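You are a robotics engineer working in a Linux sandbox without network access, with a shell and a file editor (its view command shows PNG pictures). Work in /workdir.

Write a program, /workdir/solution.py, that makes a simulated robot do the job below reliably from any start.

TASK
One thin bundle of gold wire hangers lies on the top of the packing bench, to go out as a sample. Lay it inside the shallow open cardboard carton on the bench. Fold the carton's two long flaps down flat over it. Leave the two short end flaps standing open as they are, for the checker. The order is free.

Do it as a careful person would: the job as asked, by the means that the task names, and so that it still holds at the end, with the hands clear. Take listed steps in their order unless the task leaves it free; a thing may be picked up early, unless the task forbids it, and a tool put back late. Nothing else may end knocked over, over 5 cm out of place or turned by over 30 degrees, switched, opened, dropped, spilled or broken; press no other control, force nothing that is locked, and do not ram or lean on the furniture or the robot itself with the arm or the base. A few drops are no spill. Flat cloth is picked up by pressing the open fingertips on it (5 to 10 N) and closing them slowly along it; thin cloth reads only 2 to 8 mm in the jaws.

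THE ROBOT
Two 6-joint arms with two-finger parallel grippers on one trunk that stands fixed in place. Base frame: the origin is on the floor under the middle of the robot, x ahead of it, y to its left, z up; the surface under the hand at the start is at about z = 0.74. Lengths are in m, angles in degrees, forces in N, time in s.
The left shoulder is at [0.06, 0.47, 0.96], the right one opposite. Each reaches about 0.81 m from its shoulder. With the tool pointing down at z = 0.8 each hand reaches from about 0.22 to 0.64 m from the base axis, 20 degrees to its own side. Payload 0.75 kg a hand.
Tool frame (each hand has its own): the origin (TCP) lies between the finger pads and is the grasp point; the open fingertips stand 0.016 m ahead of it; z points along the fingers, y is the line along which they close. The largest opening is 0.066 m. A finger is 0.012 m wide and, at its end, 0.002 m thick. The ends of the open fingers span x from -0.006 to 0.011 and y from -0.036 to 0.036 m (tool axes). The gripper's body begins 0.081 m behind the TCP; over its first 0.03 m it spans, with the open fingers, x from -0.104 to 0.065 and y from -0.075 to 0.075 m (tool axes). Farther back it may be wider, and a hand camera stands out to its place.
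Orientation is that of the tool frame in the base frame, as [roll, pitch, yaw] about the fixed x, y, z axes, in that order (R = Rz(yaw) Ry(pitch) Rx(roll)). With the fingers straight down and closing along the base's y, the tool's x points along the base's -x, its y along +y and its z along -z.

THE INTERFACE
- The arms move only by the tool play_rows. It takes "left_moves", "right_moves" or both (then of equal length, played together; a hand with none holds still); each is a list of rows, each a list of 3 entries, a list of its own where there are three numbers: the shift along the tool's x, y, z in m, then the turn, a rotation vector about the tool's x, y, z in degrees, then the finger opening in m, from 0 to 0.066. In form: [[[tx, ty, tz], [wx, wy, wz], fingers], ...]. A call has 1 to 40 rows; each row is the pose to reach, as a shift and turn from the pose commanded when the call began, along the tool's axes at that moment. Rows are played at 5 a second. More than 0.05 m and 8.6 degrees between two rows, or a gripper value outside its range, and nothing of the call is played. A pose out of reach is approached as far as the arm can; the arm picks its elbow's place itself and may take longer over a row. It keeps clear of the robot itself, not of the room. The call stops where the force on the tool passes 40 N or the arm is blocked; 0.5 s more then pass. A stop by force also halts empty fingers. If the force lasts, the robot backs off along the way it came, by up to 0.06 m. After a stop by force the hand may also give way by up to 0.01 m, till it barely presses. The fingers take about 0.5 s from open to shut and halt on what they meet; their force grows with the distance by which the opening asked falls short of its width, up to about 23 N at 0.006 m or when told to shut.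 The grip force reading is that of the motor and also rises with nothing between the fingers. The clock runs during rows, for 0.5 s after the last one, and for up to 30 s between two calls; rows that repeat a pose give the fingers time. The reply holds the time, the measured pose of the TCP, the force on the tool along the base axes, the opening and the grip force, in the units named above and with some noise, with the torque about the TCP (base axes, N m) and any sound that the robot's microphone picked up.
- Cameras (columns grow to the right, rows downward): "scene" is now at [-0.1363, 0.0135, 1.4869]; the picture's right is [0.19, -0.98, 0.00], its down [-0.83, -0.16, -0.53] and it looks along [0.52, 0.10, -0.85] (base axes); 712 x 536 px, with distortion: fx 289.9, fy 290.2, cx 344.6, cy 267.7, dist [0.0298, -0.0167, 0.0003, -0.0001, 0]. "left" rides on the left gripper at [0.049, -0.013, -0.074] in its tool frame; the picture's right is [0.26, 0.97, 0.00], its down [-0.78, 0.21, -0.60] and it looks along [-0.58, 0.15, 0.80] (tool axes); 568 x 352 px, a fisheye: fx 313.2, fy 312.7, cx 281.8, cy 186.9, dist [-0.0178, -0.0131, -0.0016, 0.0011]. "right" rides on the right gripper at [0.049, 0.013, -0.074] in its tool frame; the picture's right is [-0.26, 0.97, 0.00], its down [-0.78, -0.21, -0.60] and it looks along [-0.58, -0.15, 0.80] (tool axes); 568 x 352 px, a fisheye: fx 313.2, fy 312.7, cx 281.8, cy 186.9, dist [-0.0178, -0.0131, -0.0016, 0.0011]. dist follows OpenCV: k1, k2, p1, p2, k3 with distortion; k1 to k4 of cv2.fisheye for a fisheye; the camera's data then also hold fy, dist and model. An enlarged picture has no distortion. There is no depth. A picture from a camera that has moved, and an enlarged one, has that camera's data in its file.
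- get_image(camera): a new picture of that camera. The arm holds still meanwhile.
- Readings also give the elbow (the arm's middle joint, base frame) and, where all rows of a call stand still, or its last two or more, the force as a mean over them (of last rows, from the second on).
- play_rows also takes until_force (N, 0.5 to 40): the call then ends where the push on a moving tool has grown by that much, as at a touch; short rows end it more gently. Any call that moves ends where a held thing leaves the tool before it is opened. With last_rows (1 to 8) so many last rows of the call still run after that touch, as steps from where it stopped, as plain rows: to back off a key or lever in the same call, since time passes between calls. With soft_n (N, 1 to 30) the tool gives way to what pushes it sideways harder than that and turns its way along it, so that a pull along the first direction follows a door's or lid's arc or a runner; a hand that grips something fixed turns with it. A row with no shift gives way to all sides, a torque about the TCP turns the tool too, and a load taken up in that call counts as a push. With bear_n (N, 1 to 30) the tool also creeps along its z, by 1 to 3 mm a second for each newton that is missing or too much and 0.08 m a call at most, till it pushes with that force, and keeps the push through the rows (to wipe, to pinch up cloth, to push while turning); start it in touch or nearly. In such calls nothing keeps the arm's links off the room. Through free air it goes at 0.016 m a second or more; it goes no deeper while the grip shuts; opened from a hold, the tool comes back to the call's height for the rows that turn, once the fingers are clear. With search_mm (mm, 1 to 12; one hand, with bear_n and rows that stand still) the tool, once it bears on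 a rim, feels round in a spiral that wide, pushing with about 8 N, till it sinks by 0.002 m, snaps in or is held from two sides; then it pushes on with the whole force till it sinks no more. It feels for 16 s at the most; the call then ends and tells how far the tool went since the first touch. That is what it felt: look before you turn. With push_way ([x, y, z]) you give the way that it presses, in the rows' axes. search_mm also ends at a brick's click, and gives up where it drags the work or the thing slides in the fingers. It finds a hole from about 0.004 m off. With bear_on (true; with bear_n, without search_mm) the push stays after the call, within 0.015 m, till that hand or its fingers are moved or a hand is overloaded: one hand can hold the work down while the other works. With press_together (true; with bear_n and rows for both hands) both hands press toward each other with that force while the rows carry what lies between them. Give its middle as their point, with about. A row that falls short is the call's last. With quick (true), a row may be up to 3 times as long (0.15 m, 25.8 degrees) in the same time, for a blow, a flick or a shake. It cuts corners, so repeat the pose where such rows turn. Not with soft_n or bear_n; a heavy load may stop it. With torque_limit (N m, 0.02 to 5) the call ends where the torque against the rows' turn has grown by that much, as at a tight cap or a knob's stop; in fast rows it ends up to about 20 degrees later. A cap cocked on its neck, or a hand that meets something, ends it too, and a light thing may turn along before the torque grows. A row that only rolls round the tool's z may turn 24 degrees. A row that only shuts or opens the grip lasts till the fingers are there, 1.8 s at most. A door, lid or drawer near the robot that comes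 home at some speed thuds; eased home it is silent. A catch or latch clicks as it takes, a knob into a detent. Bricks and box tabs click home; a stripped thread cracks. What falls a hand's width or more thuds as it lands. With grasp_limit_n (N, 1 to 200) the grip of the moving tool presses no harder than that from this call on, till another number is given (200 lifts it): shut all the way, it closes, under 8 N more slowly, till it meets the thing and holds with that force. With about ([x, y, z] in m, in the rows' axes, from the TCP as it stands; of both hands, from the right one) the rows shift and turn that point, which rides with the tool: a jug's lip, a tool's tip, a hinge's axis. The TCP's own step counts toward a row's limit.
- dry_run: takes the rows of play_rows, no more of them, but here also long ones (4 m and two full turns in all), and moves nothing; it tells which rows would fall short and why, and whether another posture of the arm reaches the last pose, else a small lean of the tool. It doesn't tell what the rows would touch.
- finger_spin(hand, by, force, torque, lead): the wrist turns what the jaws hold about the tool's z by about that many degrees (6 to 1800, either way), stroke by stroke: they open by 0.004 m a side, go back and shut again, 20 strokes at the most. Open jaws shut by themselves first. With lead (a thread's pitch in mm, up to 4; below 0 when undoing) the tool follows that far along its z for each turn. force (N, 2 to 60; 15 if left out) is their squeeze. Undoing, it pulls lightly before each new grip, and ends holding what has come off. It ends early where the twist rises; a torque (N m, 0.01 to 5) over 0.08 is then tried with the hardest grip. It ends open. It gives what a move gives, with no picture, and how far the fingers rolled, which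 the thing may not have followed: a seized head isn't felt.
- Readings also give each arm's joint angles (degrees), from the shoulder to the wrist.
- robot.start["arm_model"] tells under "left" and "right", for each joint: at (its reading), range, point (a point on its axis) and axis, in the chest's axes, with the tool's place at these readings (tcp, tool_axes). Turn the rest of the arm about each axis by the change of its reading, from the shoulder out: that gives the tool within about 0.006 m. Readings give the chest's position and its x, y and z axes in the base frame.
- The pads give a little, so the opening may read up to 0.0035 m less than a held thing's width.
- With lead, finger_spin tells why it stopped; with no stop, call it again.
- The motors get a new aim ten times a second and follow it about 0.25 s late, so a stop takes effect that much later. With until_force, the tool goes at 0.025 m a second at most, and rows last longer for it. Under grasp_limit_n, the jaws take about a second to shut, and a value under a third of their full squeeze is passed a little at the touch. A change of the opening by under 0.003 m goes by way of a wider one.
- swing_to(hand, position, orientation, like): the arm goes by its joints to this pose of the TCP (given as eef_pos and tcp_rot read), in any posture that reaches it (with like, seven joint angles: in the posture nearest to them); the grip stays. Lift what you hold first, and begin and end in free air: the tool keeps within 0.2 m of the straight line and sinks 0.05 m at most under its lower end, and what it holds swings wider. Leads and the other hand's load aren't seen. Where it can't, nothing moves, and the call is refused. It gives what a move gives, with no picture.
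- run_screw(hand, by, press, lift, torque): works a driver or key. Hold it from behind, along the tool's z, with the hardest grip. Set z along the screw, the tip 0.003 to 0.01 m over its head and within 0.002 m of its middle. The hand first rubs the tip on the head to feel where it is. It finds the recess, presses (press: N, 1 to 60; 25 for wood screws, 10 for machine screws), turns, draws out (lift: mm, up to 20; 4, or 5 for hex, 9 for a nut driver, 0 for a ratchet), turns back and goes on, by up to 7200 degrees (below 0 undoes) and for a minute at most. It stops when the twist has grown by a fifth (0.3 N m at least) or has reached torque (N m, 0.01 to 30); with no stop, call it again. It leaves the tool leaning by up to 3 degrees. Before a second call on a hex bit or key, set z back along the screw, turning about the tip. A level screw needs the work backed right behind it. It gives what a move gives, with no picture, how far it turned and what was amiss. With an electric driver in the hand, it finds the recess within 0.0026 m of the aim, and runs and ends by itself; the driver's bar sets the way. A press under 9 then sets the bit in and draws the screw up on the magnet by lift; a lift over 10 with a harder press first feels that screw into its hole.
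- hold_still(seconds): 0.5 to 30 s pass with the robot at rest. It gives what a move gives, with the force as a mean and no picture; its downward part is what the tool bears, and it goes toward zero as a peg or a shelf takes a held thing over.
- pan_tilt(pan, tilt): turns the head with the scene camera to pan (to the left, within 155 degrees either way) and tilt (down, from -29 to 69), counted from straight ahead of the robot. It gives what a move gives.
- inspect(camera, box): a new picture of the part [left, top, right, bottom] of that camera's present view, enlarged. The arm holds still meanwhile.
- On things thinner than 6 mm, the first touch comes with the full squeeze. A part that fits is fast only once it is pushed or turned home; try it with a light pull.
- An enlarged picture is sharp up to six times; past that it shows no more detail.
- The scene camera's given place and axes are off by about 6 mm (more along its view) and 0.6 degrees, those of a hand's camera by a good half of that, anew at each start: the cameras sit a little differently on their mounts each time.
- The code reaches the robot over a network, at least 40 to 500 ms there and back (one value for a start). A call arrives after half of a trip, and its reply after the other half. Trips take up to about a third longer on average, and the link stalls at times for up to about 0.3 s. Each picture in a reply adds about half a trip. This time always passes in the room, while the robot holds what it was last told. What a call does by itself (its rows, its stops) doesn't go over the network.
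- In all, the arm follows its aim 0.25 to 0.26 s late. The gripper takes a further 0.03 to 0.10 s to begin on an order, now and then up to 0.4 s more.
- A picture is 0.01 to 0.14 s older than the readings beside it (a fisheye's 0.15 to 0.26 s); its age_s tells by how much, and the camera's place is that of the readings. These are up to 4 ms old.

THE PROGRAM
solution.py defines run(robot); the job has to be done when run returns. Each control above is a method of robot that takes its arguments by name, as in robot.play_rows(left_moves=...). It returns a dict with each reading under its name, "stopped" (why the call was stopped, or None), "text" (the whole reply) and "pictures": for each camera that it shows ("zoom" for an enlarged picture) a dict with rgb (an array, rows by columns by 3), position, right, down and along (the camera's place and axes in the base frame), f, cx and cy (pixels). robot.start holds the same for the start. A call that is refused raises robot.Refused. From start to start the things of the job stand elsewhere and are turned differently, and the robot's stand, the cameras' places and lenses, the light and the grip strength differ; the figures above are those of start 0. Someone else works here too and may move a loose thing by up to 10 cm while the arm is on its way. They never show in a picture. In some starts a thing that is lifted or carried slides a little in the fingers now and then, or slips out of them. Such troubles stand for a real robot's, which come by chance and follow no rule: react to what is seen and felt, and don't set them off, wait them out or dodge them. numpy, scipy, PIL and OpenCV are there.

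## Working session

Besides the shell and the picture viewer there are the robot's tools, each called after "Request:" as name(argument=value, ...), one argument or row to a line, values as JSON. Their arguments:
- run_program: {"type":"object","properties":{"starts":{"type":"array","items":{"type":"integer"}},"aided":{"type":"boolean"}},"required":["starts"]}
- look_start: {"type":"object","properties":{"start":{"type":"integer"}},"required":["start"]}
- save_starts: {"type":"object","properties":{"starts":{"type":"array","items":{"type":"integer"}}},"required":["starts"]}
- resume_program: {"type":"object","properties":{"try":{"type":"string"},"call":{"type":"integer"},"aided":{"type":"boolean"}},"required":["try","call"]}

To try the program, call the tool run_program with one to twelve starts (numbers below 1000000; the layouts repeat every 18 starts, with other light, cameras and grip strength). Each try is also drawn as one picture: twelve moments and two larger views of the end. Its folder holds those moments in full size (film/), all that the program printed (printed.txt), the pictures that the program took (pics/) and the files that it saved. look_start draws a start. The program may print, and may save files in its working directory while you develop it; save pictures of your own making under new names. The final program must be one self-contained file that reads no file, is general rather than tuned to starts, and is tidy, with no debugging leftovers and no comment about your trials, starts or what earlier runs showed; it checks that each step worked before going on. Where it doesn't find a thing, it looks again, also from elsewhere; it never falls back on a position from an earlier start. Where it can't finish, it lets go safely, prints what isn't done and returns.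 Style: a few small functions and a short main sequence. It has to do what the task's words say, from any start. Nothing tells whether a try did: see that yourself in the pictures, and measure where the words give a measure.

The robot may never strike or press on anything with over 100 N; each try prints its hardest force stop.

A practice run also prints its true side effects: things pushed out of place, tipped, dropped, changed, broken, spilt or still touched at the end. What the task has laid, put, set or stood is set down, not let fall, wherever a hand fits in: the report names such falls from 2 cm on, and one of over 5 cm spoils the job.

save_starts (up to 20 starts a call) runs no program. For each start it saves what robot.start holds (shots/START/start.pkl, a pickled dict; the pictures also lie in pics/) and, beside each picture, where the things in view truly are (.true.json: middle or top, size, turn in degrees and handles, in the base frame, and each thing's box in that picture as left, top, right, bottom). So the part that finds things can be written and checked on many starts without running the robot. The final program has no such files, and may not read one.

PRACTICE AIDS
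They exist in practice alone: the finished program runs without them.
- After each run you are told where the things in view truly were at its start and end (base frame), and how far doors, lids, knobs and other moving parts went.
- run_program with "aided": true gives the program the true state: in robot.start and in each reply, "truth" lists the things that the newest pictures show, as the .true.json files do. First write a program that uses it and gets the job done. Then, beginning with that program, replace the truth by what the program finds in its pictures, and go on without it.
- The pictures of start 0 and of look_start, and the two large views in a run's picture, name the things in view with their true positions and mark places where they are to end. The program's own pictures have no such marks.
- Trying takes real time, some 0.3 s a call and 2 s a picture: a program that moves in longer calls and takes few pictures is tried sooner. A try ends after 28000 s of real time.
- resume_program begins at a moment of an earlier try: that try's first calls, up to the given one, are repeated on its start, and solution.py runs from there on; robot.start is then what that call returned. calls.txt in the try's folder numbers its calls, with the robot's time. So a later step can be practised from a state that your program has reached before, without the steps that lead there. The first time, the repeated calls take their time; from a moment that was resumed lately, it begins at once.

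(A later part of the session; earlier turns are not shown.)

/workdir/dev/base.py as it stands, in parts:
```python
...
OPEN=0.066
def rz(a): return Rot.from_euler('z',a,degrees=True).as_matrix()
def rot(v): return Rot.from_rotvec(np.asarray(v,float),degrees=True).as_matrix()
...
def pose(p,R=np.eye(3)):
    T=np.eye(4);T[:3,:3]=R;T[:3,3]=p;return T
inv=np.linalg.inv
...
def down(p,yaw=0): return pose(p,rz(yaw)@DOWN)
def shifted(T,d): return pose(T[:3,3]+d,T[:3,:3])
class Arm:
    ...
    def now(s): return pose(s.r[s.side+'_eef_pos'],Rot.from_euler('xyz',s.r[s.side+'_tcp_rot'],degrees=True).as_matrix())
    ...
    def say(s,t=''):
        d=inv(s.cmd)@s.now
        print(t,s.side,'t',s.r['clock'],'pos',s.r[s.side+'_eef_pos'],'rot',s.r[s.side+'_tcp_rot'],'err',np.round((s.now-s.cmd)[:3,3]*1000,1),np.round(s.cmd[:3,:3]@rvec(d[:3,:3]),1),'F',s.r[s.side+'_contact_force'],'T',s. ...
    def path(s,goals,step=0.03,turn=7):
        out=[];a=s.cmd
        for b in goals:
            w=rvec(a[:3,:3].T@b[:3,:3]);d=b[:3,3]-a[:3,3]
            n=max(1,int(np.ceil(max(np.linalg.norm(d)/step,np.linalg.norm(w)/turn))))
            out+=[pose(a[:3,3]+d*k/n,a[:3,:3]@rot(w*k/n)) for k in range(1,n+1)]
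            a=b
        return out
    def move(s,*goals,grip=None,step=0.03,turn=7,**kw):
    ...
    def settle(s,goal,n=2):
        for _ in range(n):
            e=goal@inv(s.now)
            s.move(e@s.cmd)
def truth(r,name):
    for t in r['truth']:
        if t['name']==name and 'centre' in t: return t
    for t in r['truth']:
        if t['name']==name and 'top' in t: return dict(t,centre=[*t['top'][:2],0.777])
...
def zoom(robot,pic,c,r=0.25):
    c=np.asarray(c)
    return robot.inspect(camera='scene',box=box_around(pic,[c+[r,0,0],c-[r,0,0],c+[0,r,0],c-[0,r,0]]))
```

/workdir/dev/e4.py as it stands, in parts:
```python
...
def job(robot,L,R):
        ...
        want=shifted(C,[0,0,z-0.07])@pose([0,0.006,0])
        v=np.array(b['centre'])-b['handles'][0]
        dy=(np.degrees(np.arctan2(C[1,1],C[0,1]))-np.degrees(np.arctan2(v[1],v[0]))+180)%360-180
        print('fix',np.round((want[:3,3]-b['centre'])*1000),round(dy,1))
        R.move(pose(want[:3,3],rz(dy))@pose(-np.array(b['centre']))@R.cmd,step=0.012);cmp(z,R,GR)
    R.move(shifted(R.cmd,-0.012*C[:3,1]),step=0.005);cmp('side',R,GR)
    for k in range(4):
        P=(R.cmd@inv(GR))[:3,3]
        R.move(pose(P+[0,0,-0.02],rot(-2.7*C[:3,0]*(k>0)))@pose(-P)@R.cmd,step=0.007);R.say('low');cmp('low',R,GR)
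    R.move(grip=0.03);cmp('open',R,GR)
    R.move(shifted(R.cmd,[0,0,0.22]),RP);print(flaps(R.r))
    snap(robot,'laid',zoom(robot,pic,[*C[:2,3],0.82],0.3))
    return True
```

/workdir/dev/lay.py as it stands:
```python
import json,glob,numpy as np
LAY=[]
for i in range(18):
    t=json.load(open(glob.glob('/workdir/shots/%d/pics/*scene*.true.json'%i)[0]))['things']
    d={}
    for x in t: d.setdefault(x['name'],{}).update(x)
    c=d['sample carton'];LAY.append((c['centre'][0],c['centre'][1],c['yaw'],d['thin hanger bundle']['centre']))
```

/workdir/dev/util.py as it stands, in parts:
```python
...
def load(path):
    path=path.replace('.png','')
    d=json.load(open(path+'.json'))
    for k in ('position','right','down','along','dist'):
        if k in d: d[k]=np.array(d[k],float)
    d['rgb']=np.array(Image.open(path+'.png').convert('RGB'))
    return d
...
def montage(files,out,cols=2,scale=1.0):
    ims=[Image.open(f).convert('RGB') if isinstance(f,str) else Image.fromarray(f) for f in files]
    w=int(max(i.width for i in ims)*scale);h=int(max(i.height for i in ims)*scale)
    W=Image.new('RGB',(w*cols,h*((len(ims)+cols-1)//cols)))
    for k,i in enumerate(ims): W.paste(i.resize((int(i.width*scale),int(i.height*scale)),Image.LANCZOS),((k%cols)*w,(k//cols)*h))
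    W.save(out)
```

```bash
cd /workdir/dev; cat > e6.py <<'E'
def hold(p,along,lean): return pose(p,rz(along)@rot([0,lean,0])@np.diag([1.,-1,-1]))
NAME='thin hanger bundle'
SH={'left':np.array([0.06,0.47,0.96]),'right':np.array([0.06,-0.47,0.96])}
def tb(r):
    b=truth(r,NAME)
    return None if b is None else (b['centre'],b['yaw'],b['tilt'],b['handles'][0],b['foot_top_z'])
def cmp(tag,arm,G):
    b=truth(arm.r,NAME)
    if b is None: print(tag,'unseen');return
    B=arm.now@inv(G)
    v=np.array(b['centre'])-b['handles'][0]
    print(tag,'t',arm.r['clock'],'err',np.round(B[:3,:3].T@(b['centre']-B[:3,3])*1000),'v',np.round(np.degrees(B[:3,:3].T@v/0.093),1)[[0,2]],'w',arm.width,tb(arm.r))
def flaps(r): return [(t['name'][14:19],t['now']) for t in r['truth'] if 'flap' in t['name']], truth(r,'sample carton')['centre'],truth(r,'sample carton')['yaw']
LOG=[]
def snap(robot,tag,r):
    for k,p in r['pictures'].items():
        LOG.append(dict(tag=tag,cam=k,pic=p,truth=r.get('truth'),L=ARMS[0].now,R=ARMS[1].now))
    return r
ARMS=[]
LP=down([0.30,0.45,1.08]);RP=down([0.2,-0.33,1.12])
GL=hold([-0.026,0.005,0.007],25,-25);GR=hold([0.028,0.004,0.006],-25,28)
def run(robot):
    L=Arm(robot,'left');R=Arm(robot,'right');ARMS[:]=[L,R]
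    try:
        for k in range(3):
            R.move(shifted(R.cmd,[0,0,max(0,1.0-R.cmd[2,3])]),RP,grip=OPEN);L.move(shifted(L.cmd,[0,0,max(0,1.0-L.cmd[2,3])]),LP,grip=OPEN)
            if job(robot,L,R): break
            print('LOST')
    finally: pickle.dump(LOG,open('log.pkl','wb'))
def carton(r):
    c=truth(r,'sample carton')
    opts=[pose([*c['centre'][:2],0.761],rz(a)) for a in ((c['yaw']+190)%180-190,(c['yaw']+190)%180-10)]
    return min(opts,key=lambda C:np.linalg.norm((shifted(C,[0,0,0.21])@GR@[0,0,-0.2,1])[:3]-SH['right']))
def tpose(b):
    v=np.array(b['centre'])-b['handles'][0]+[0,0,0.002];v/=np.linalg.norm(v)
    u=np.cross(v,[0,0,1]);u/=np.linalg.norm(u)
    return pose(b['centre'],np.array([u,v,np.cross(u,v)]).T)
def finger(arm,p,V):
    d=(SH[arm.side]-p)[:2];h=np.linalg.norm(d);d=d/h
    for l in range(0,45):
        a=np.radians(l)
        if np.hypot(h-0.216*np.sin(a),p[2]+0.216*np.cos(a)-0.96)<0.585: break
    x=V*np.sign(V[:2]@d)
    return pose(p,rot(l*np.array([-d[1],d[0],0]))@np.array([x,np.cross([0,0,-1],x),[0,0,-1]]).T)@pose([0,0,-0.016])
def fold(robot,C,side,pic):
    C=pose([*C[:2,3],0.817],C[:3,:3])
    def cost(o):
        p=(C@[o[1],side*0.16,0,1])[:3]
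        return p[0]-p[1]+6*max(0,np.linalg.norm((p-SH[o[0].side])[:2])-0.6)+0.3*np.linalg.norm(p-SH[o[0].side])
    arm,u=min([(a,u) for a in ARMS for u in (-0.14,-0.07,0,0.07,0.14)],key=cost)
    print('fold',side,arm.side,u)
    def at(v,z,k=1): return finger(arm,(C@[u*k,side*v,z,1])[:3],C[:3,1])
    arm.move(at(0.16,0.2),at(0.165,0.125),grip=0);arm.move(at(0.165,0.055),step=0.02);arm.say('outside');print(flaps(arm.r))
    arm.move(*[at(0.103-0.07*np.sin(a),0.07*np.cos(a),k) for a,k in zip(np.radians([-20,5,30,55,75]),(1,1,0.9,0.8,0.7))],step=0.015);arm.say('75');print(flaps(arm.r))
    snap(robot,'f75',zoom(robot,pic,[*C[:2,3],0.82],0.3))
    arm.move(at(0.035,-0.012,0.7),step=0.01);arm.say('flat');print(flaps(arm.r))
    arm.move(at(0.035,0.17,0.7),LP if arm.side=='left' else RP);print(flaps(arm.r))
    return snap(robot,'folded',zoom(robot,pic,[*C[:2,3],0.82],0.3))
def job(robot,L,R):
    robot.pan_tilt(pan=10,tilt=54)
    r=snap(robot,'wide',robot.get_image(camera='scene'));pic=r['pictures']['scene']
    c=truth(r,'sample carton');b=truth(r,NAME)
    snap(robot,'carton',zoom(robot,pic,[*c['centre'][:2],0.82],0.3))
    snap(robot,'bundle',zoom(robot,pic,b['centre'],0.24))
    if b['centre'][1]<0.25: print('OUT OF REACH',tb(r));return True
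    for k in range(3):
        B=pose(b['centre'],rz(b['yaw']))
        L.move(shifted(B@GL,[0,0,0.15]),shifted(B@GL,[0,0,0.05]),grip=0.055);L.settle(shifted(B@GL,[0,0,0.05]),1)
        r=snap(robot,'above',robot.get_image(camera='left'));b2=truth(r,NAME)
        if np.linalg.norm(np.subtract(b2['centre'],b['centre']))<0.003: break
        print('MOVED',b,b2);b=b2
    L.move(shifted(L.cmd,[0,0,-0.05]),step=0.012);L.say('down');print(tb(L.r))
    snap(robot,'down',robot.get_image(camera='left'))
    L.move(grip=0);L.say('shut');cmp('shut',L,GL)
    H=pose([0.35,0.06,1.0],rz(-100))
    if not L.move(shifted(L.cmd,[0,0,0.05]),step=0.012):L.say();return
    cmp('lift',L,GL)
    if not L.move(shifted(B,[0,0,0.25])@GL,step=0.025,turn=6):L.say();cmp('lost',L,GL);return
    cmp('up',L,GL)
    snap(robot,'up',robot.get_image(camera='left'))
    snap(robot,'up',zoom(robot,pic,L.now[:3,3],0.27))
    if not L.move(H@GL,step=0.025,turn=6):L.say();cmp('lost',L,GL);return
    L.say('H');cmp('H',L,GL)
    if L.width<0.003: return
    r=snap(robot,'held',zoom(robot,pic,H[:3,3],0.27));b=truth(r,NAME)
    snap(robot,'held',robot.get_image(camera='left'))
    Hn=tpose(b)
    pre=Hn@GR@pose([0,0,-0.06])
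    R.move(shifted(pre,[0,-0.08,0.03]),pre,grip=0.05);R.settle(pre,1);R.say('pre');print(R.r['text'][:300])
    snap(robot,'handover',robot.get_image(camera='right'))
    snap(robot,'handover',zoom(robot,pic,H[:3,3],0.27))
    R.move(R.cmd@pose([0,0,0.06]),step=0.015);R.say('in');print(R.r['text'][:300]);R.settle(Hn@GR,1);R.say('in')
    snap(robot,'in',robot.get_image(camera='right'))
    R.move(grip=0);R.say('shut');cmp('both',R,GR)
    snap(robot,'both',zoom(robot,pic,H[:3,3],0.27))
    if R.width<0.003: print('MISSED');return True
    L.move(grip=0.05);L.say('let go');L.move(L.cmd@pose([0,0,-0.07]));L.say('back');L.move(LP)
    R.r=L.r;R.say('took');cmp('took',R,GR)
    snap(robot,'took',robot.get_image(camera='right'))
    r=snap(robot,'took',zoom(robot,pic,H[:3,3],0.27));C=carton(robot.get_image(camera='scene'))
    hover=shifted(C,[0,0,0.215])@pose([0,0.006,0])
    if not R.move(hover@GR,step=0.025,turn=6):R.say();cmp('lost',R,GR);return
    R.settle(hover@GR,1);R.say('hover');cmp('hover',R,GR)
    if R.width<0.003: return
    for z in (0.21,0.14):
        r=snap(robot,'hover%g'%z,zoom(robot,pic,[*C[:2,3],0.8+z/2],0.3));b=truth(r,NAME)
        snap(robot,'hover%g'%z,robot.get_image(camera='right'))
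        want=shifted(C,[0,0,z-0.07])@pose([0,0.006,0])
        v=np.array(b['centre'])-b['handles'][0]
        dy=(np.degrees(np.arctan2(C[1,1],C[0,1]))-np.degrees(np.arctan2(v[1],v[0]))+180)%360-180
        print('fix',np.round((want[:3,3]-b['centre'])*1000),round(dy,1))
        R.move(pose(want[:3,3],rot(C[:3,0]*8*(z>0.2))@rz(dy))@pose(-np.array(b['centre']))@R.cmd,step=0.012);cmp(z,R,GR)
    R.move(shifted(R.cmd,-0.012*C[:3,1]),step=0.005);cmp('side',R,GR)
    for k in range(4):
        P=(R.cmd@inv(GR))[:3,3]
        R.move(pose(P+[0,0,-0.019],rot(-2.7*C[:3,0]*(k>0)))@pose(-P)@R.cmd,step=0.007);R.say('low');cmp('low',R,GR)
    snap(robot,'low',zoom(robot,pic,[*C[:2,3],0.82],0.3))
    R.move(grip=0.03);cmp('open',R,GR)
    R.move(shifted(R.cmd,[0,0,0.22]),RP);print(flaps(R.r))
    r=snap(robot,'laid',zoom(robot,pic,[*C[:2,3],0.82],0.3))
    C=carton(r)
    for side in sorted((1,-1),key=lambda s:-s*C[0,1]): r=fold(robot,C,side,pic)
    return True
E
cat base.py e6.py > ../solution.py
```

```text
(no output)
```

Request:
run_program(
  starts=[0],
  aided=true,
)

```text
start 0: the program ran to its end; ended at 111 s after 65 calls; force stops 0; side effects: none; picture: runs/009_start0/film.png
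truly, at the start (base frame, m): thin hanger bundle middle [0.378, 0.503, 0.754], turned -90.0 degrees; sample carton top [0.397, -0.067, 0.748], turned -72.0 degrees; sample carton back flap middle [0.503, -0.032, 0.864], turned to -10.0 degrees (shut 90.0, open 0.0); sample carton front flap middle [0.284, -0.104, 0.862], turned to -20.0 degrees (shut 90.0, open 0.0); sample carton left flap middle [0.323, 0.155, 0.853], turned to -30.0 degrees (shut 90.0, open 0.0); sample carton right flap middle [0.47, -0.289, 0.853], turned to -30.0 degrees (shut 90.0, open 0.0); marker pen middle [0.41, 0.305, 0.749], turned -35.0 degrees; sample carton middle [0.397, -0.067, 0.777], turned -72.0 degrees; rubber stamp middle [0.5, 0.3, 0.779], turned -90.0 degrees; old returns label middle [0.45, -0.46, 1.011], turned -86.0 degrees; lot card middle [0.415, 0.435, 0.74], turned -87.0 degrees; print key middle [0.659, 0.312, 0.832], slid to -0.0 (shut 0.0, open 0.003); printer power switch middle [0.658, 0.377, 0.834], slid to 0.0 (shut 0.0, open 0.016); sponge middle [0.53, 0.485, 0.756]; label printer middle [0.7, 0.34, 0.784], turned -90.0 degrees; wire hanger middle [0.725, 0.015, 0.887], turned -90.0 degrees
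truly, at the end (base frame, m): thin hanger bundle middle [0.391, -0.065, 0.761], turned -71.0 degrees; sample carton top [0.39, -0.069, 0.748], turned -71.0 degrees; sample carton back flap middle [0.443, -0.051, 0.817], turned to 89.9 degrees (shut 90.0, open 0.0); sample carton front flap middle [0.281, -0.107, 0.863], turned to -15.1 degrees (shut 90.0, open 0.0); old returns label middle [0.45, -0.46, 1.011], turned -86.0 degrees; sample carton right flap middle [0.467, -0.291, 0.853], turned to -30.0 degrees (shut 90.0, open 0.0); sealed cardboard box middle [0.548, -0.522, 0.942], turned -92.0 degrees
truly, parts that move: sample carton back flap turns from 90 (shut) to 0 (open) degrees: -10 at the start, -10 to 90.4 on the way, 89.9 at the end; sample carton front flap turns from 90 (shut) to 0 (open) degrees: -20 at the start, -20.6 to -15.1 on the way, -15.1 at the end; sample carton left flap turns from 90 (shut) to 0 (open) degrees: -30 at the start, -31.7 to -30 on the way, -31.7 at the end; sample carton right flap turns from 90 (shut) to 0 (open) degrees: -30 at the start, -30 to -30 on the way, -30 at the end; print key slides from 0 (shut) to 3 (open) mm: -0 at the start, -0 to -0 on the way, -0 at the end; printer power switch slides from 0 (shut) to 16 (open) mm: 0 at the start, 0 to 0 on the way, 0 at the end; label drawer slides from 0 (shut) to 340 (open) mm: 0 at the start, 0 to 0 on the way, 0 at the end; printer lid turns from 0 (shut) to 105 (open) degrees: -0 at the start, -0 to -0 on the way, -0 at the end
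.9, 0.0, 100.2, 43.0, 27.9, -77.7] 
low t 67.2 err [ 1. -5. -3.] v [-2.2  6.8] w 0.0084 ([0.387, -0.066, 0.778], -71.0, 10, [0.3, -0.097, 0.764], [0.748, 0.808])
open t 69.6 err [  3.  -2. -21.] v [-2.2 -3.4] w 0.0305 ([0.391, -0.065, 0.761], -71.0, 0, [0.302, -0.096, 0.764], [0.748, 0.775])
([('back ', -10.0), ('front', -20.6), ('right', -30.0), ('left ', -31.6)], [0.39, -0.069, 0.777], -71.0)
fold 1 left -0.14
outside left t 80.8 pos [0.5003, 0.1149, 0.8937] rot [-179.8, 0.1, -161.0] err [-0.1 -2.2  5.7] [-0.2 -0.2 -0. ] F [-9.0, 6.1, 1.3] T [0.1, 0.02, 0.01] w 0.0002 17.2 q [38.9, 49.0, 0.0, 44.5, 0.0, 86.3, 57.9] 
([('back ', -10.0), ('front', -20.6), ('left ', -31.6)], [0.39, -0.069, 0.777], -71.0)
75 left t 84.5 pos [0.3921, 0.0384, 0.8544] rot [179.6, 0.1, -161.0] err [0.5 3.2 3.3] [0.4 0.  0. ] F [-11.7, 16.2, 1.1] T [0.29, 0.17, -0.06] w 0.0002 17.2 q [52.5, 45.3, 0.0, 59.1, -0.2, 75.9, 71.4] 
([('back ', 78.6), ('front', -20.6), ('left ', -31.6), ('right', -30.0)], [0.39, -0.069, 0.777], -71.0)
flat left t 86.6 pos [0.3945, 0.0339, 0.8375] rot [-179.4, 0.4, -161.1] err [ 3.3 -1.2 16.5] [-0.4 -0.6 -0.1] F [3.2, -2.9, 18.8] T [0.36, 0.4, -0.09] w 0.0002 17.0 q [52.6, 46.8, 0.0, 59.6, -0.2, 72.9, 71.5] 
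([('back ', 90.3), ('front', -20.6), ('left ', -31.6), ('right', -30.0)], [0.39, -0.069, 0.777], -71.0)
([('back ', 90.0), ('front', -20.6), ('left ', -31.7), ('right', -30.0)], [0.39, -0.069, 0.777], -71.0)
fold -1 left -0.14
outside left t 100.0 pos [0.1887, 0.0094, 0.8943] rot [179.4, -0.5, 18.9] err [ 0.3 -0.3  6.3] [-0.4 -0.7 -0.1] F [1.6, -3.3, 5.3] T [0.25, 0.12, -0.03] w 0.0002 16.8 q [74.6, 28.2, 0.0, 81.7, -0.6, 69.5, -86.4] 
([('back ', 90.0), ('front', -20.6), ('left ', -31.7), ('right', -30.0)], [0.39, -0.069, 0.777], -71.0)
75 left t 103.4 pos [0.2058, 0.0173, 0.891] rot [-179.1, 0.4, -67.6] err [-118.8    5.2   39.9] [-0.  -1.1 93.4] F [-3.5, 9.6, -2.3] T [-0.33, 0.0, 0.05] w 0.0002 17.9 q [72.5, 28.6, 0.0, 81.7, -0.9, 70.1, -174.8] 
([('back ', 90.0), ('front', -19.4), ('left ', -31.7), ('right', -30.0)], [0.39, -0.069, 0.777], -71.0)
flat left t 105.6 pos [0.2066, 0.0147, 0.8679] rot [-179.2, -0.4, -67.8] err [-118.4    2.4   46.9] [-0.8 -0.6 93.2] F [0.7, -3.3, 4.9] T [0.24, 0.2, 0.07] w 0.0002 17.6 q [72.5, 30.3, 0.0, 83.5, -0.9, 65.8, -174.9] 
([('back ', 89.9), ('front', -15.3), ('left ', -31.7), ('right', -30.0)], [0.39, -0.069, 0.777], -71.0)
([('back ', 89.9), ('front', -15.1), ('right', -30.0)], [0.39, -0.069, 0.777], -71.0)
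```

```bash
cd /workdir; head -42 runs/009_start0/printed.txt; python - <<'E'
import sys;sys.path.insert(0,'/workdir/dev')
from util import *
L=pickle.load(open('runs/009_start0/log.pkl','rb'))
print([(l['tag'],l['cam']) for l in L])
montage([l['pic']['rgb'] for l in L[3:]],'pics/m.png',cols=4,scale=0.7)
E
```

```text
down left t 16.9 pos [0.3827, 0.5274, 0.7605] rot [180.0, -25.1, -65.0] err [ 2.9 -3.9  3.2] [-1.  -0.7 -0.1] F [-0.9, 0.4, 5.0] T [-0.26, 0.11, -0.19] w 0.0551 0.1 q [-25.1, 24.6, 0.0, 128.1, 45.6, 36.5, 50.5] 
([0.378, 0.503, 0.754], -90.0, 0, [0.285, 0.503, 0.756], [0.74, 0.768])
shut left t 19.4 pos [0.3834, 0.5276, 0.7599] rot [179.8, -24.9, -64.3] err [ 3.6 -3.7  2.6] [-0.9 -0.4  0.5] F [-2.2, -0.5, 6.6] T [0.25, 0.09, 0.21] w 0.0068 23.3 q [-25.0, 24.7, 0.0, 128.0, 45.6, 36.2, 51.3] 
shut t 19.4 err [ 0. -6.  1.] v [ 0.6 -1. ] w 0.0068 ([0.373, 0.501, 0.754], -90.0, 0, [0.28, 0.501, 0.756], [0.74, 0.768])
lift t 21.2 err [ 1. -4. -1.] v [-0.7 10.3] w 0.0083 ([0.367, 0.499, 0.789], -90.0, 10, [0.274, 0.499, 0.775], [0.757, 0.82])
up t 23.9 err [ 0. -0. -2.] v [-2.4 10.8] w 0.0083 ([0.375, 0.501, 0.988], -89.0, 10, [0.283, 0.498, 0.973], [0.955, 1.021])
H left t 29.4 pos [0.3593, 0.0896, 0.999] rot [-180.0, -23.8, -75.7] err [-0.1  4.9 -8. ] [ 1.2  0.3 -0.7] F [-11.2, 11.2, -11.9] T [-0.11, -0.47, 0.04] w 0.0083 23.2 q [47.3, 11.4, 0.0, 90.2, 13.1, 57.8, 146.6] 
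H t 29.4 err [12.  3.  3.] v [-2.2 12.8] w 0.0083 ([0.35, 0.053, 0.994], -99.0, 14, [0.259, 0.067, 0.974], [0.955, 1.032])
pre right t 35.0 pos [0.3208, 0.0037, 1.0496] rot [-165.1, 32.8, -116.3] err [ 0.  -1.6  4. ] [-0.3 -0.2  0.1] F [-3.7, -11.2, -1.3] T [-0.26, 0.2, -0.09] w 0.0501 0.0 q [67.3, 15.5, 0.0, 78.6, -20.5, 55.8, 15.0] 
clock: 35.0
left_eef_pos: [0.3601, 0.0882, 0.9992]
left_tcp_rot: [-179.9, -23.8, -75.8]
left_contact_force: [-7.6, 8.7, -8.8]
left_wrist_torque: [-0.03, -0.43, 0.03]
left_grip_width: 0.0083
left_finger_force: 22.7
left_joint angles: [47.3, 11.7, 0.0, 89.8, 13.0, 57.9, 146.6]
left_elbow: [0.1404, 0.3
in right t 37.6 pos [0.3454, 0.0238, 0.999] rot [-165.1, 32.4, -116.2] err [-3.  -3.1  2.1] [-0.7 -0.   0.2] F [-7.9, -17.3, -2.3] T [-0.38, 0.2, -0.16] w 0.0501 0.1 q [65.4, 22.6, 0.0, 77.3, -20.7, 49.9, 15.1] 
clock: 37.6
left_eef_pos: [0.3602, 0.0879, 0.9992]
left_tcp_rot: [-179.9, -23.8, -75.8]
left_contact_force: [-6.1, 6.9, -9.8]
left_wrist_torque: [-0.02, -0.37, 0.04]
left_grip_width: 0.0083
left_finger_force: 23.0
left_joint angles: [47.3, 11.7, 0.0, 89.8, 13.0, 57.9, 146.6]
left_elbow: [0.1404, 0.3
in right t 38.6 pos [0.3489, 0.0258, 0.9992] rot [-165.4, 33.1, -116.6] err [-2.2 -2.3  1.5] [-0.5 -0.  -0. ] F [-8.3, -14.9, -1.6] T [-0.4, 0.14, -0.16] w 0.0501 0.0 q [65.2, 23.0, 0.0, 76.9, -20.8, 49.4, 15.4] 
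shut right t 41.1 pos [0.3477, 0.0277, 0.9995] rot [-165.8, 33.4, -116.8] err [-3.4 -0.4  1.8] [-0.1  0.1  0. ] F [-7.4, -11.4, -0.3] T [0.13, 0.05, 0.06] w 0.0069 22.7 q [65.3, 23.1, 0.0, 76.8, -20.5, 49.1, 15.5] 
both t 41.1 err [5. 2. 1.] v [-0.3 -0.9] w 0.0069 ([0.351, 0.051, 0.994], -99.0, 14, [0.261, 0.065, 0.974], [0.955, 1.034])
let go left t 43.5 pos [0.361, 0.0858, 1.0008] rot [179.9, -24.3, -75.0] err [ 1.6  1.1 -6.2] [ 0.7  0.3 -0. ] F [3.7, -2.3, 0.4] T [0.19, 0.26, -0.07] w 0.05 0.0 q [47.4, 11.8, 0.0, 89.5, 13.1, 57.6, 147.4] 
back left t 44.9 pos [0.3523, 0.1121, 1.0573] rot [179.6, -23.8, -75.0] err [  0.5  -1.2 -13.1] [ 1.1  0.7 -0.2] F [-0.7, -1.4, -6.7] T [-0.23, -0.14, 0.02] w 0.05 0.1 q [45.7, 6.1, 0.0, 86.1, 12.8, 67.4, 147.7] 
took right t 49.0 pos [0.3501, 0.0266, 0.9894] rot [-165.0, 32.0, -115.9] err [-1.  -1.5 -8.3] [-1.7  0.1  0.5] F [-2.5, -4.6, -0.5] T [0.01, -0.33, 0.07] w 0.0085 23.2 q [65.0, 24.0, 0.0, 76.9, -20.7, 49.2, 14.6] 
took t 49.0 err [ 4.  1. -3.] v [-0.8  8.5] w 0.0085 ([0.353, 0.05, 0.98], -99.0, 24, [0.267, 0.061, 0.945], [0.914, 1.047])
hover right t 53.7 pos [0.4163, -0.09, 0.9726] rot [179.1, 27.2, -96.8] err [ -1.4  -2.9 -34.2] [-3.   2.1  1.2] F [0.5, 1.3, -11.4] T [0.01, -0.78, -0.13] w 0.0083 22.4 q [39.7, 20.6, 0.0, 82.8, 22.4, 58.8, -52.5] 
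hover t 53.7 err [ 5. -2. -3.] v [0.4 7.2] w 0.0083 ([0.403, -0.07, 0.964], -72.0, 8, [0.315, -0.099, 0.954], [0.931, 0.996])
fix [ -0.   5. -63.] -0.2
0.21 t 56.7 err [ 3. -4. -3.] v [0.  7.5] w 0.0083 ([0.396, -0.066, 0.91], -72.0, 16, [0.31, -0.094, 0.886], [0.867, 0.953])
fix [  7.  -0. -79.] -0.6
0.14 t 60.0 err [ 2. -5. -2.] v [-1.2  6.9] w 0.0083 ([0.401, -0.062, 0.856], -71.0, 18, [0.317, -0.091, 0.829], [0.813, 0.9])
side t 61.4 err [ 1. -5. -1.] v [-1.6  7.5] w 0.0083 ([0.39, -0.067, 0.843], -71.0, 17, [0.305, -0.096, 0.817], [0.801, 0.884])
[('wide', 'scene'), ('carton', 'zoom'), ('bundle', 'zoom'), ('above', 'left'), ('down', 'left'), ('up', 'left'), ('up', 'zoom'), ('held', 'zoom'), ('held', 'left'), ('handover', 'right'), ('handover', 'zoom'), ('in', 'right'), ('both', 'zoom'), ('took', 'right'), ('took', 'zoom'), ('hover0.21', 'zoom'), ('hover0.21', 'right'), ('hover0.14', 'zoom'), ('hover0.14', 'right'), ('low', 'zoom'), ('laid', 'zoom'), ('f75', 'zoom'), ('folded', 'zoom'), ('f75', 'zoom'), ('folded', 'zoom')]
```

View /workdir/pics/m.png

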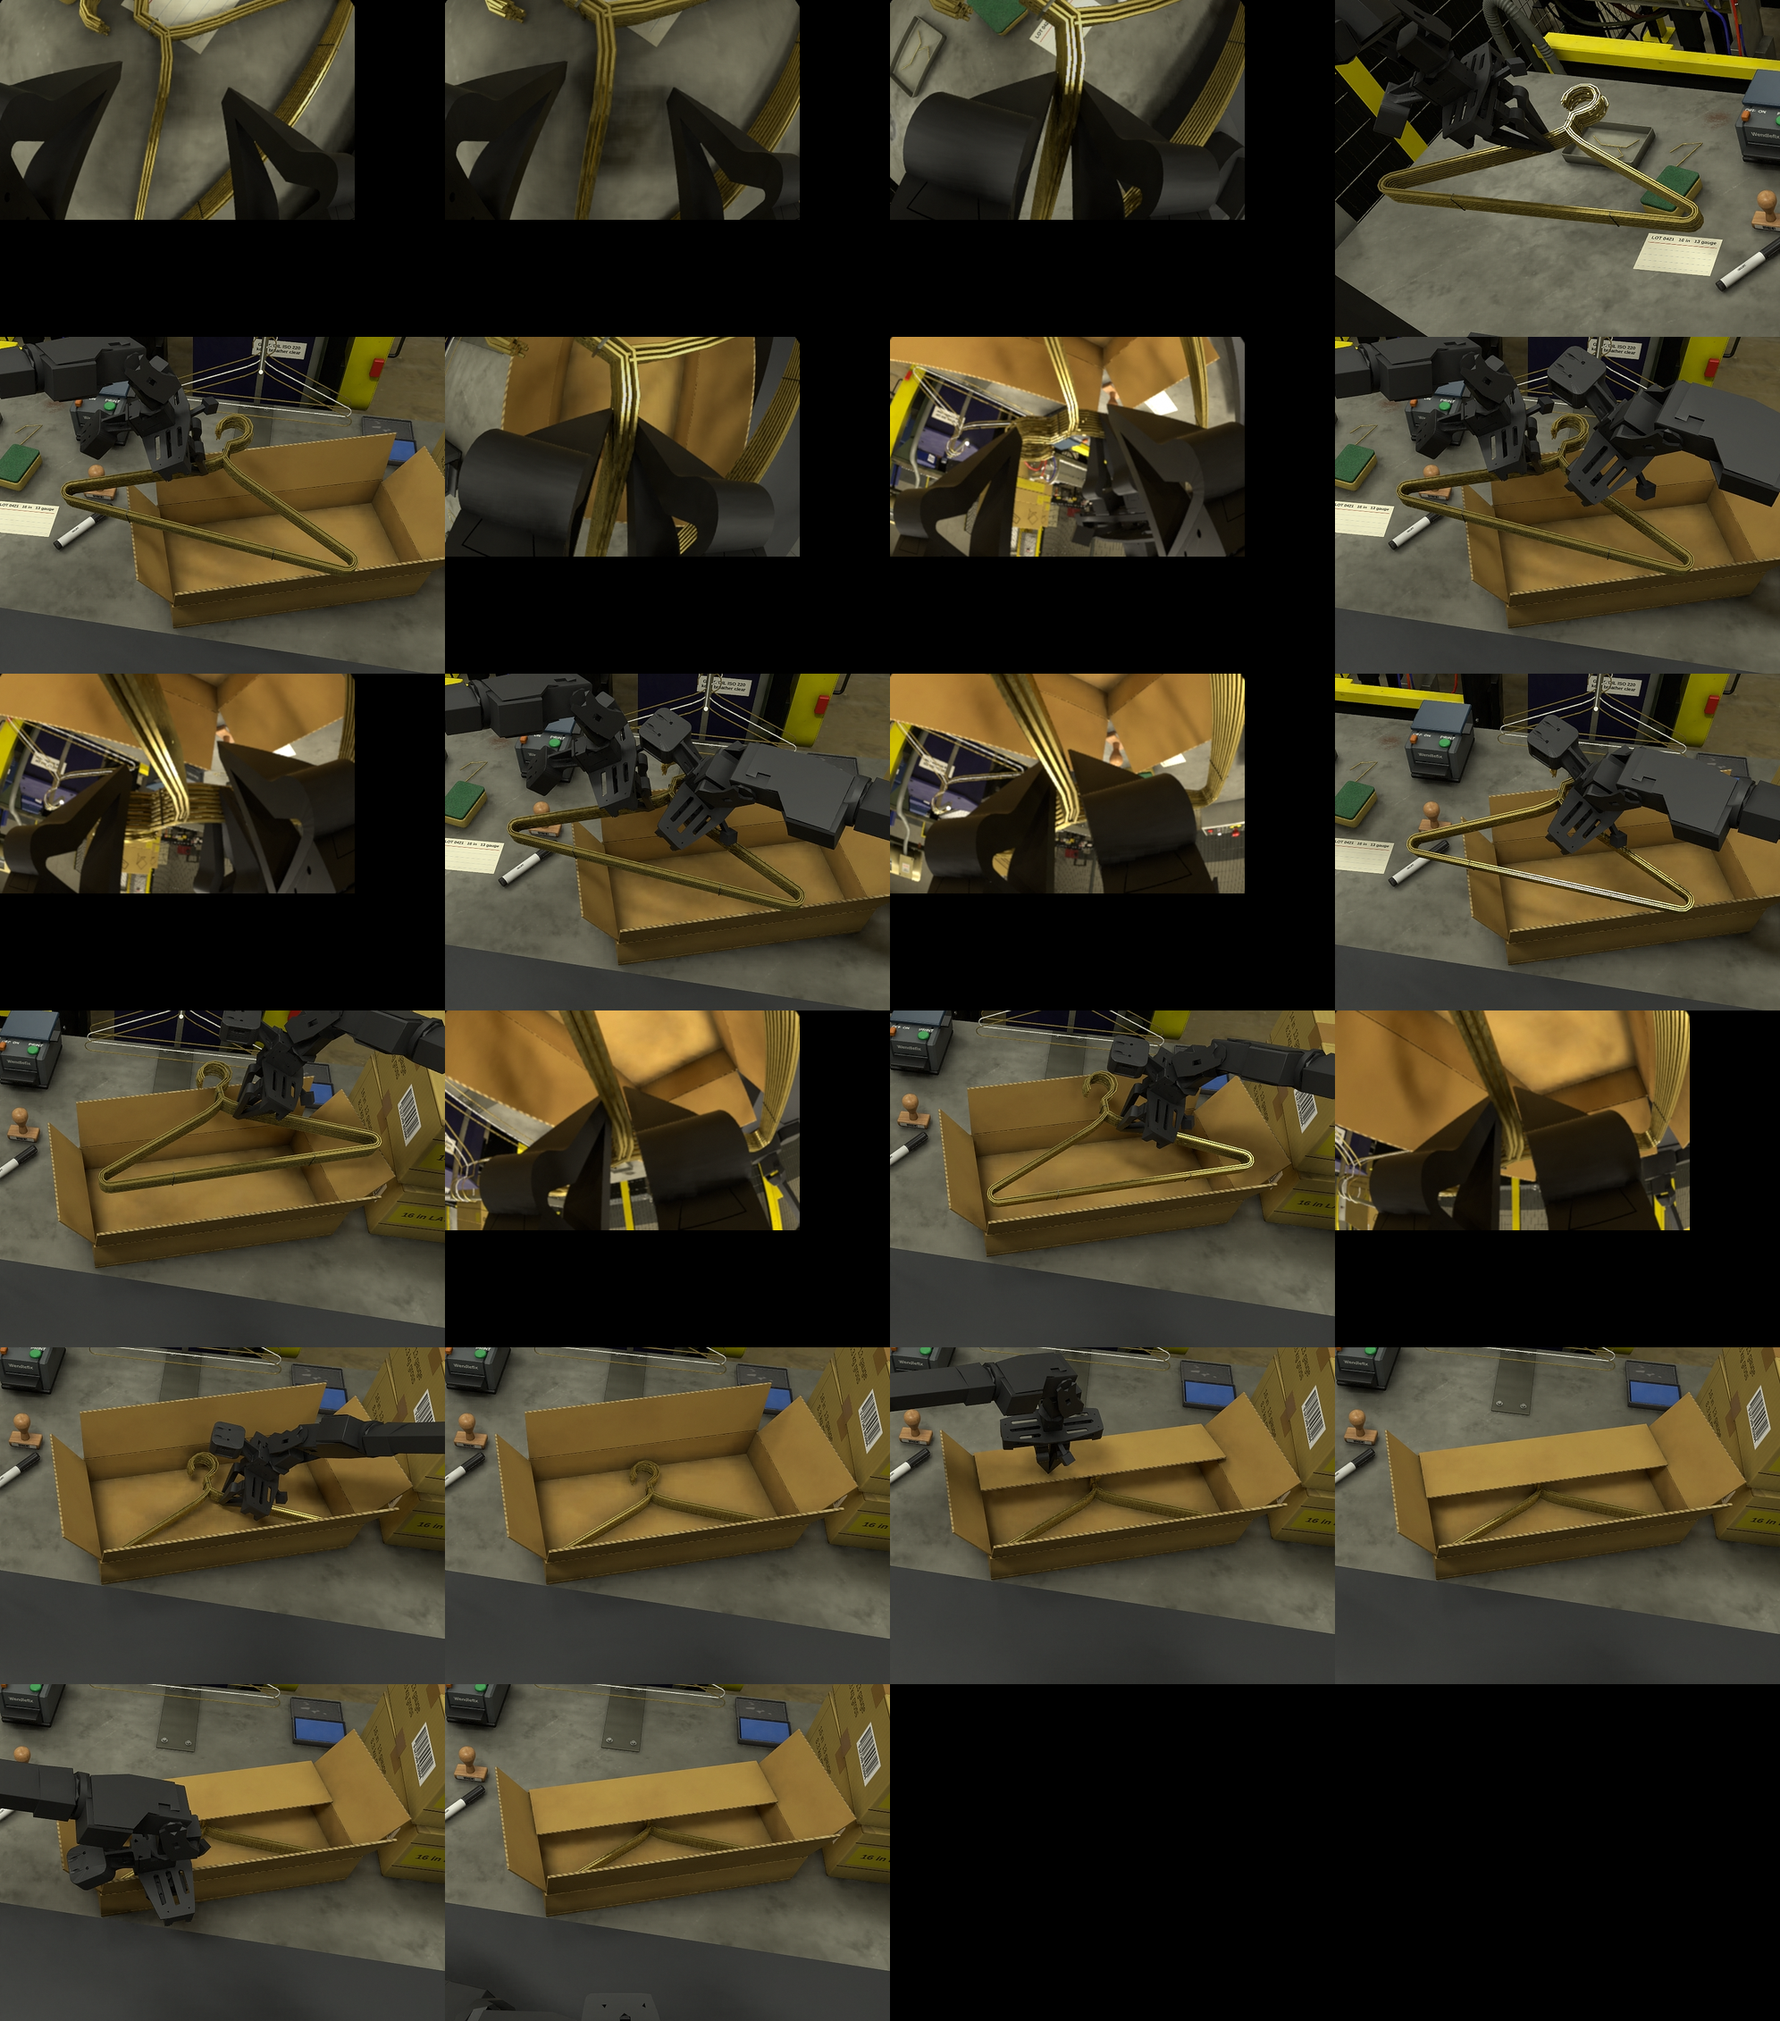

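```bash
cd /workdir/dev; python - <<'E'
s=open('e6.py').read()
s=s.replace("""    x=V*np.sign(V[:2]@d)
""","    x=V\n")
s=s.replace("return finger(arm,(C@[u*k,side*v,z,1])[:3],C[:3,1])","return finger(arm,(C@[u*k,side*v,z,1])[:3],C[:3,1]*np.sign(C[:2,1]@(SH[arm.side]-C[:3,3])[:2]))")
s=s.replace("return p[0]-p[1]+6*max(0,np.linalg.norm((p-SH[o[0].side])[:2])-0.6)+0.3*np.linalg.norm(p-SH[o[0].side])",
 "return 3*max(0,min(p[0]-0.33,-0.15-p[1]))+np.linalg.norm(p-SH[o[0].side])+0.5*abs(o[1])")
s=s.replace("H=pose([0.35,0.06,1.0],rz(-100))","H=pose([0.35,0.06,1.02],rz(-100)@rot([-11,-4,0]))")
s=s.replace("""    if not R.move(hover@GR,step=0.025,turn=6):R.say();cmp('lost',R,GR);return
    R.settle(hover@GR,1);R.say('hover');cmp('hover',R,GR)""","""    if not R.move(shifted(hover,[0,0,0.015])@GR,step=0.025,turn=6):R.say();cmp('lost',R,GR);return
    R.say('hover');cmp('hover',R,GR)""")
s=s.replace("for z in (0.21,0.14):","for z in (0.21,0.17,0.14):").replace("z-0.07])@pose([0,0.006,0])","0]+np.array([0,0,{0.21:0.14,0.17:0.095,0.14:0.07}[z]]))@pose([0,0.006,0])")
s=s.replace("R.move(pose(want[:3,3],rot(C[:3,0]*8*(z>0.2))@rz(dy))@pose(-np.array(b['centre']))@R.cmd,step=0.012);cmp(z,R,GR)","R.move(pose(want[:3,3],rot(C[:3,0]*8*(z>0.2))@rz(dy))@pose(-np.array(b['centre']))@R.cmd,step=0.012);R.say();cmp(z,R,GR)")
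s=s.replace("P+[0,0,-0.019]","P+[0,0,-0.02]")
open('e6.py','w').write(s)
E
grep -n "want=" e6.py; cat base.py e6.py > ../solution.py; cat > t.py <<'E'
from ik import *
from lay import LAY
SH={'left':np.array([0.06,0.47,0.96]),'right':np.array([0.06,-0.47,0.96])}
for i,(x,y,yaw,b) in enumerate(LAY):
    C=pose([x,y,0.817],rz(yaw));out=[]
    for side in (1,-1):
        def cost(o):
            p=(C@[o[1],side*0.16,0,1])[:3]
            return 3*max(0,min(p[0]-0.33,-0.15-p[1]))+np.linalg.norm(p-SH[o[0]])+0.5*abs(o[1])
        o=min([(a,u) for a in SH for u in (-0.14,-0.07,0,0.07,0.14)],key=cost)
        p=(C@[o[1],side*0.16,0,1])[:3]
        out.append((o,np.round(p[:2],2).tolist(),round(float(np.linalg.norm((p-SH[o[0]])[:2])),3)))
    print(i,yaw,out,'box corner',round(b[0],2),round(b[1]-0.963+0.115,2))
E
python t.py
```

```text
108:        want=shifted(C,[0,0,0]+np.array([0,0,{0.21:0.14,0.17:0.095,0.14:0.07}[z]]))@pose([0,0.006,0])
0 -72.0 [(('left', -0.14), [0.51, 0.12], 0.57), (('right', 0.07), [0.27, -0.18], 0.354)] box corner 0.38 -0.34
1 -71.0 [(('left', -0.14), [0.6, 0.12], 0.641), (('right', 0), [0.34, -0.12], 0.453)] box corner 0.38 -0.4
2 106.0 [(('right', -0.14), [0.29, -0.22], 0.338), (('left', 0.14), [0.52, 0.14], 0.568)] box corner 0.38 -0.34
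3 -52.0 [(('left', -0.14), [0.48, 0.2], 0.496), (('right', 0), [0.31, -0.11], 0.44)] box corner 0.38 -0.34
4 -116.0 [(('right', 0), [0.58, -0.14], 0.613), (('right', 0.14), [0.23, -0.12], 0.384)] box corner 0.38 -0.34
5 174.0 [(('right', 0.14), [0.3, -0.28], 0.311), (('left', 0.14), [0.34, 0.04], 0.51)] box corner 0.43 -0.34
6 112.0 [(('right', 0), [0.28, -0.12], 0.415), (('left', 0.14), [0.52, 0.13], 0.576)] box corner 0.38 -0.34
7 -70.0 [(('left', -0.14), [0.6, 0.11], 0.652), (('right', 0), [0.35, -0.13], 0.445)] box corner 0.43 -0.4
8 92.0 [(('right', -0.14), [0.22, -0.17], 0.342), (('right', -0.07), [0.54, -0.09], 0.612)] box corner 0.38 -0.29
9 -47.0 [(('left', -0.14), [0.46, 0.16], 0.506), (('right', 0), [0.32, -0.16], 0.407)] box corner 0.38 -0.34
10 17.0 [(('right', -0.14), [0.35, -0.11], 0.462), (('right', -0.14), [0.44, -0.41], 0.383)] box corner 0.48 -0.44
11 150.0 [(('right', 0.07), [0.32, -0.23], 0.351), (('left', 0.14), [0.42, 0.08], 0.53)] box corner 0.43 -0.34
12 9.0 [(('left', -0.07), [0.38, 0.11], 0.477), (('right', -0.14), [0.36, -0.21], 0.394)] box corner 0.48 -0.34
13 64.0 [(('left', 0), [0.3, 0.05], 0.484), (('right', -0.07), [0.56, -0.15], 0.59)] box corner 0.38 -0.34
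14 -96.0 [(('right', 0.07), [0.62, -0.14], 0.647), (('right', 0.14), [0.29, -0.18], 0.374)] box corner 0.38 -0.4
15 -67.0 [(('right', 0), [0.62, -0.06], 0.695), (('right', 0), [0.33, -0.18], 0.39)] box corner 0.38 -0.4
16 130.0 [(('right', 0), [0.32, -0.11], 0.446), (('left', 0.14), [0.48, 0.2], 0.498)] box corner 0.43 -0.34
17 -61.0 [(('left', -0.14), [0.5, 0.19], 0.519), (('right', 0), [0.29, -0.09], 0.445)] box corner 0.38 -0.34
```

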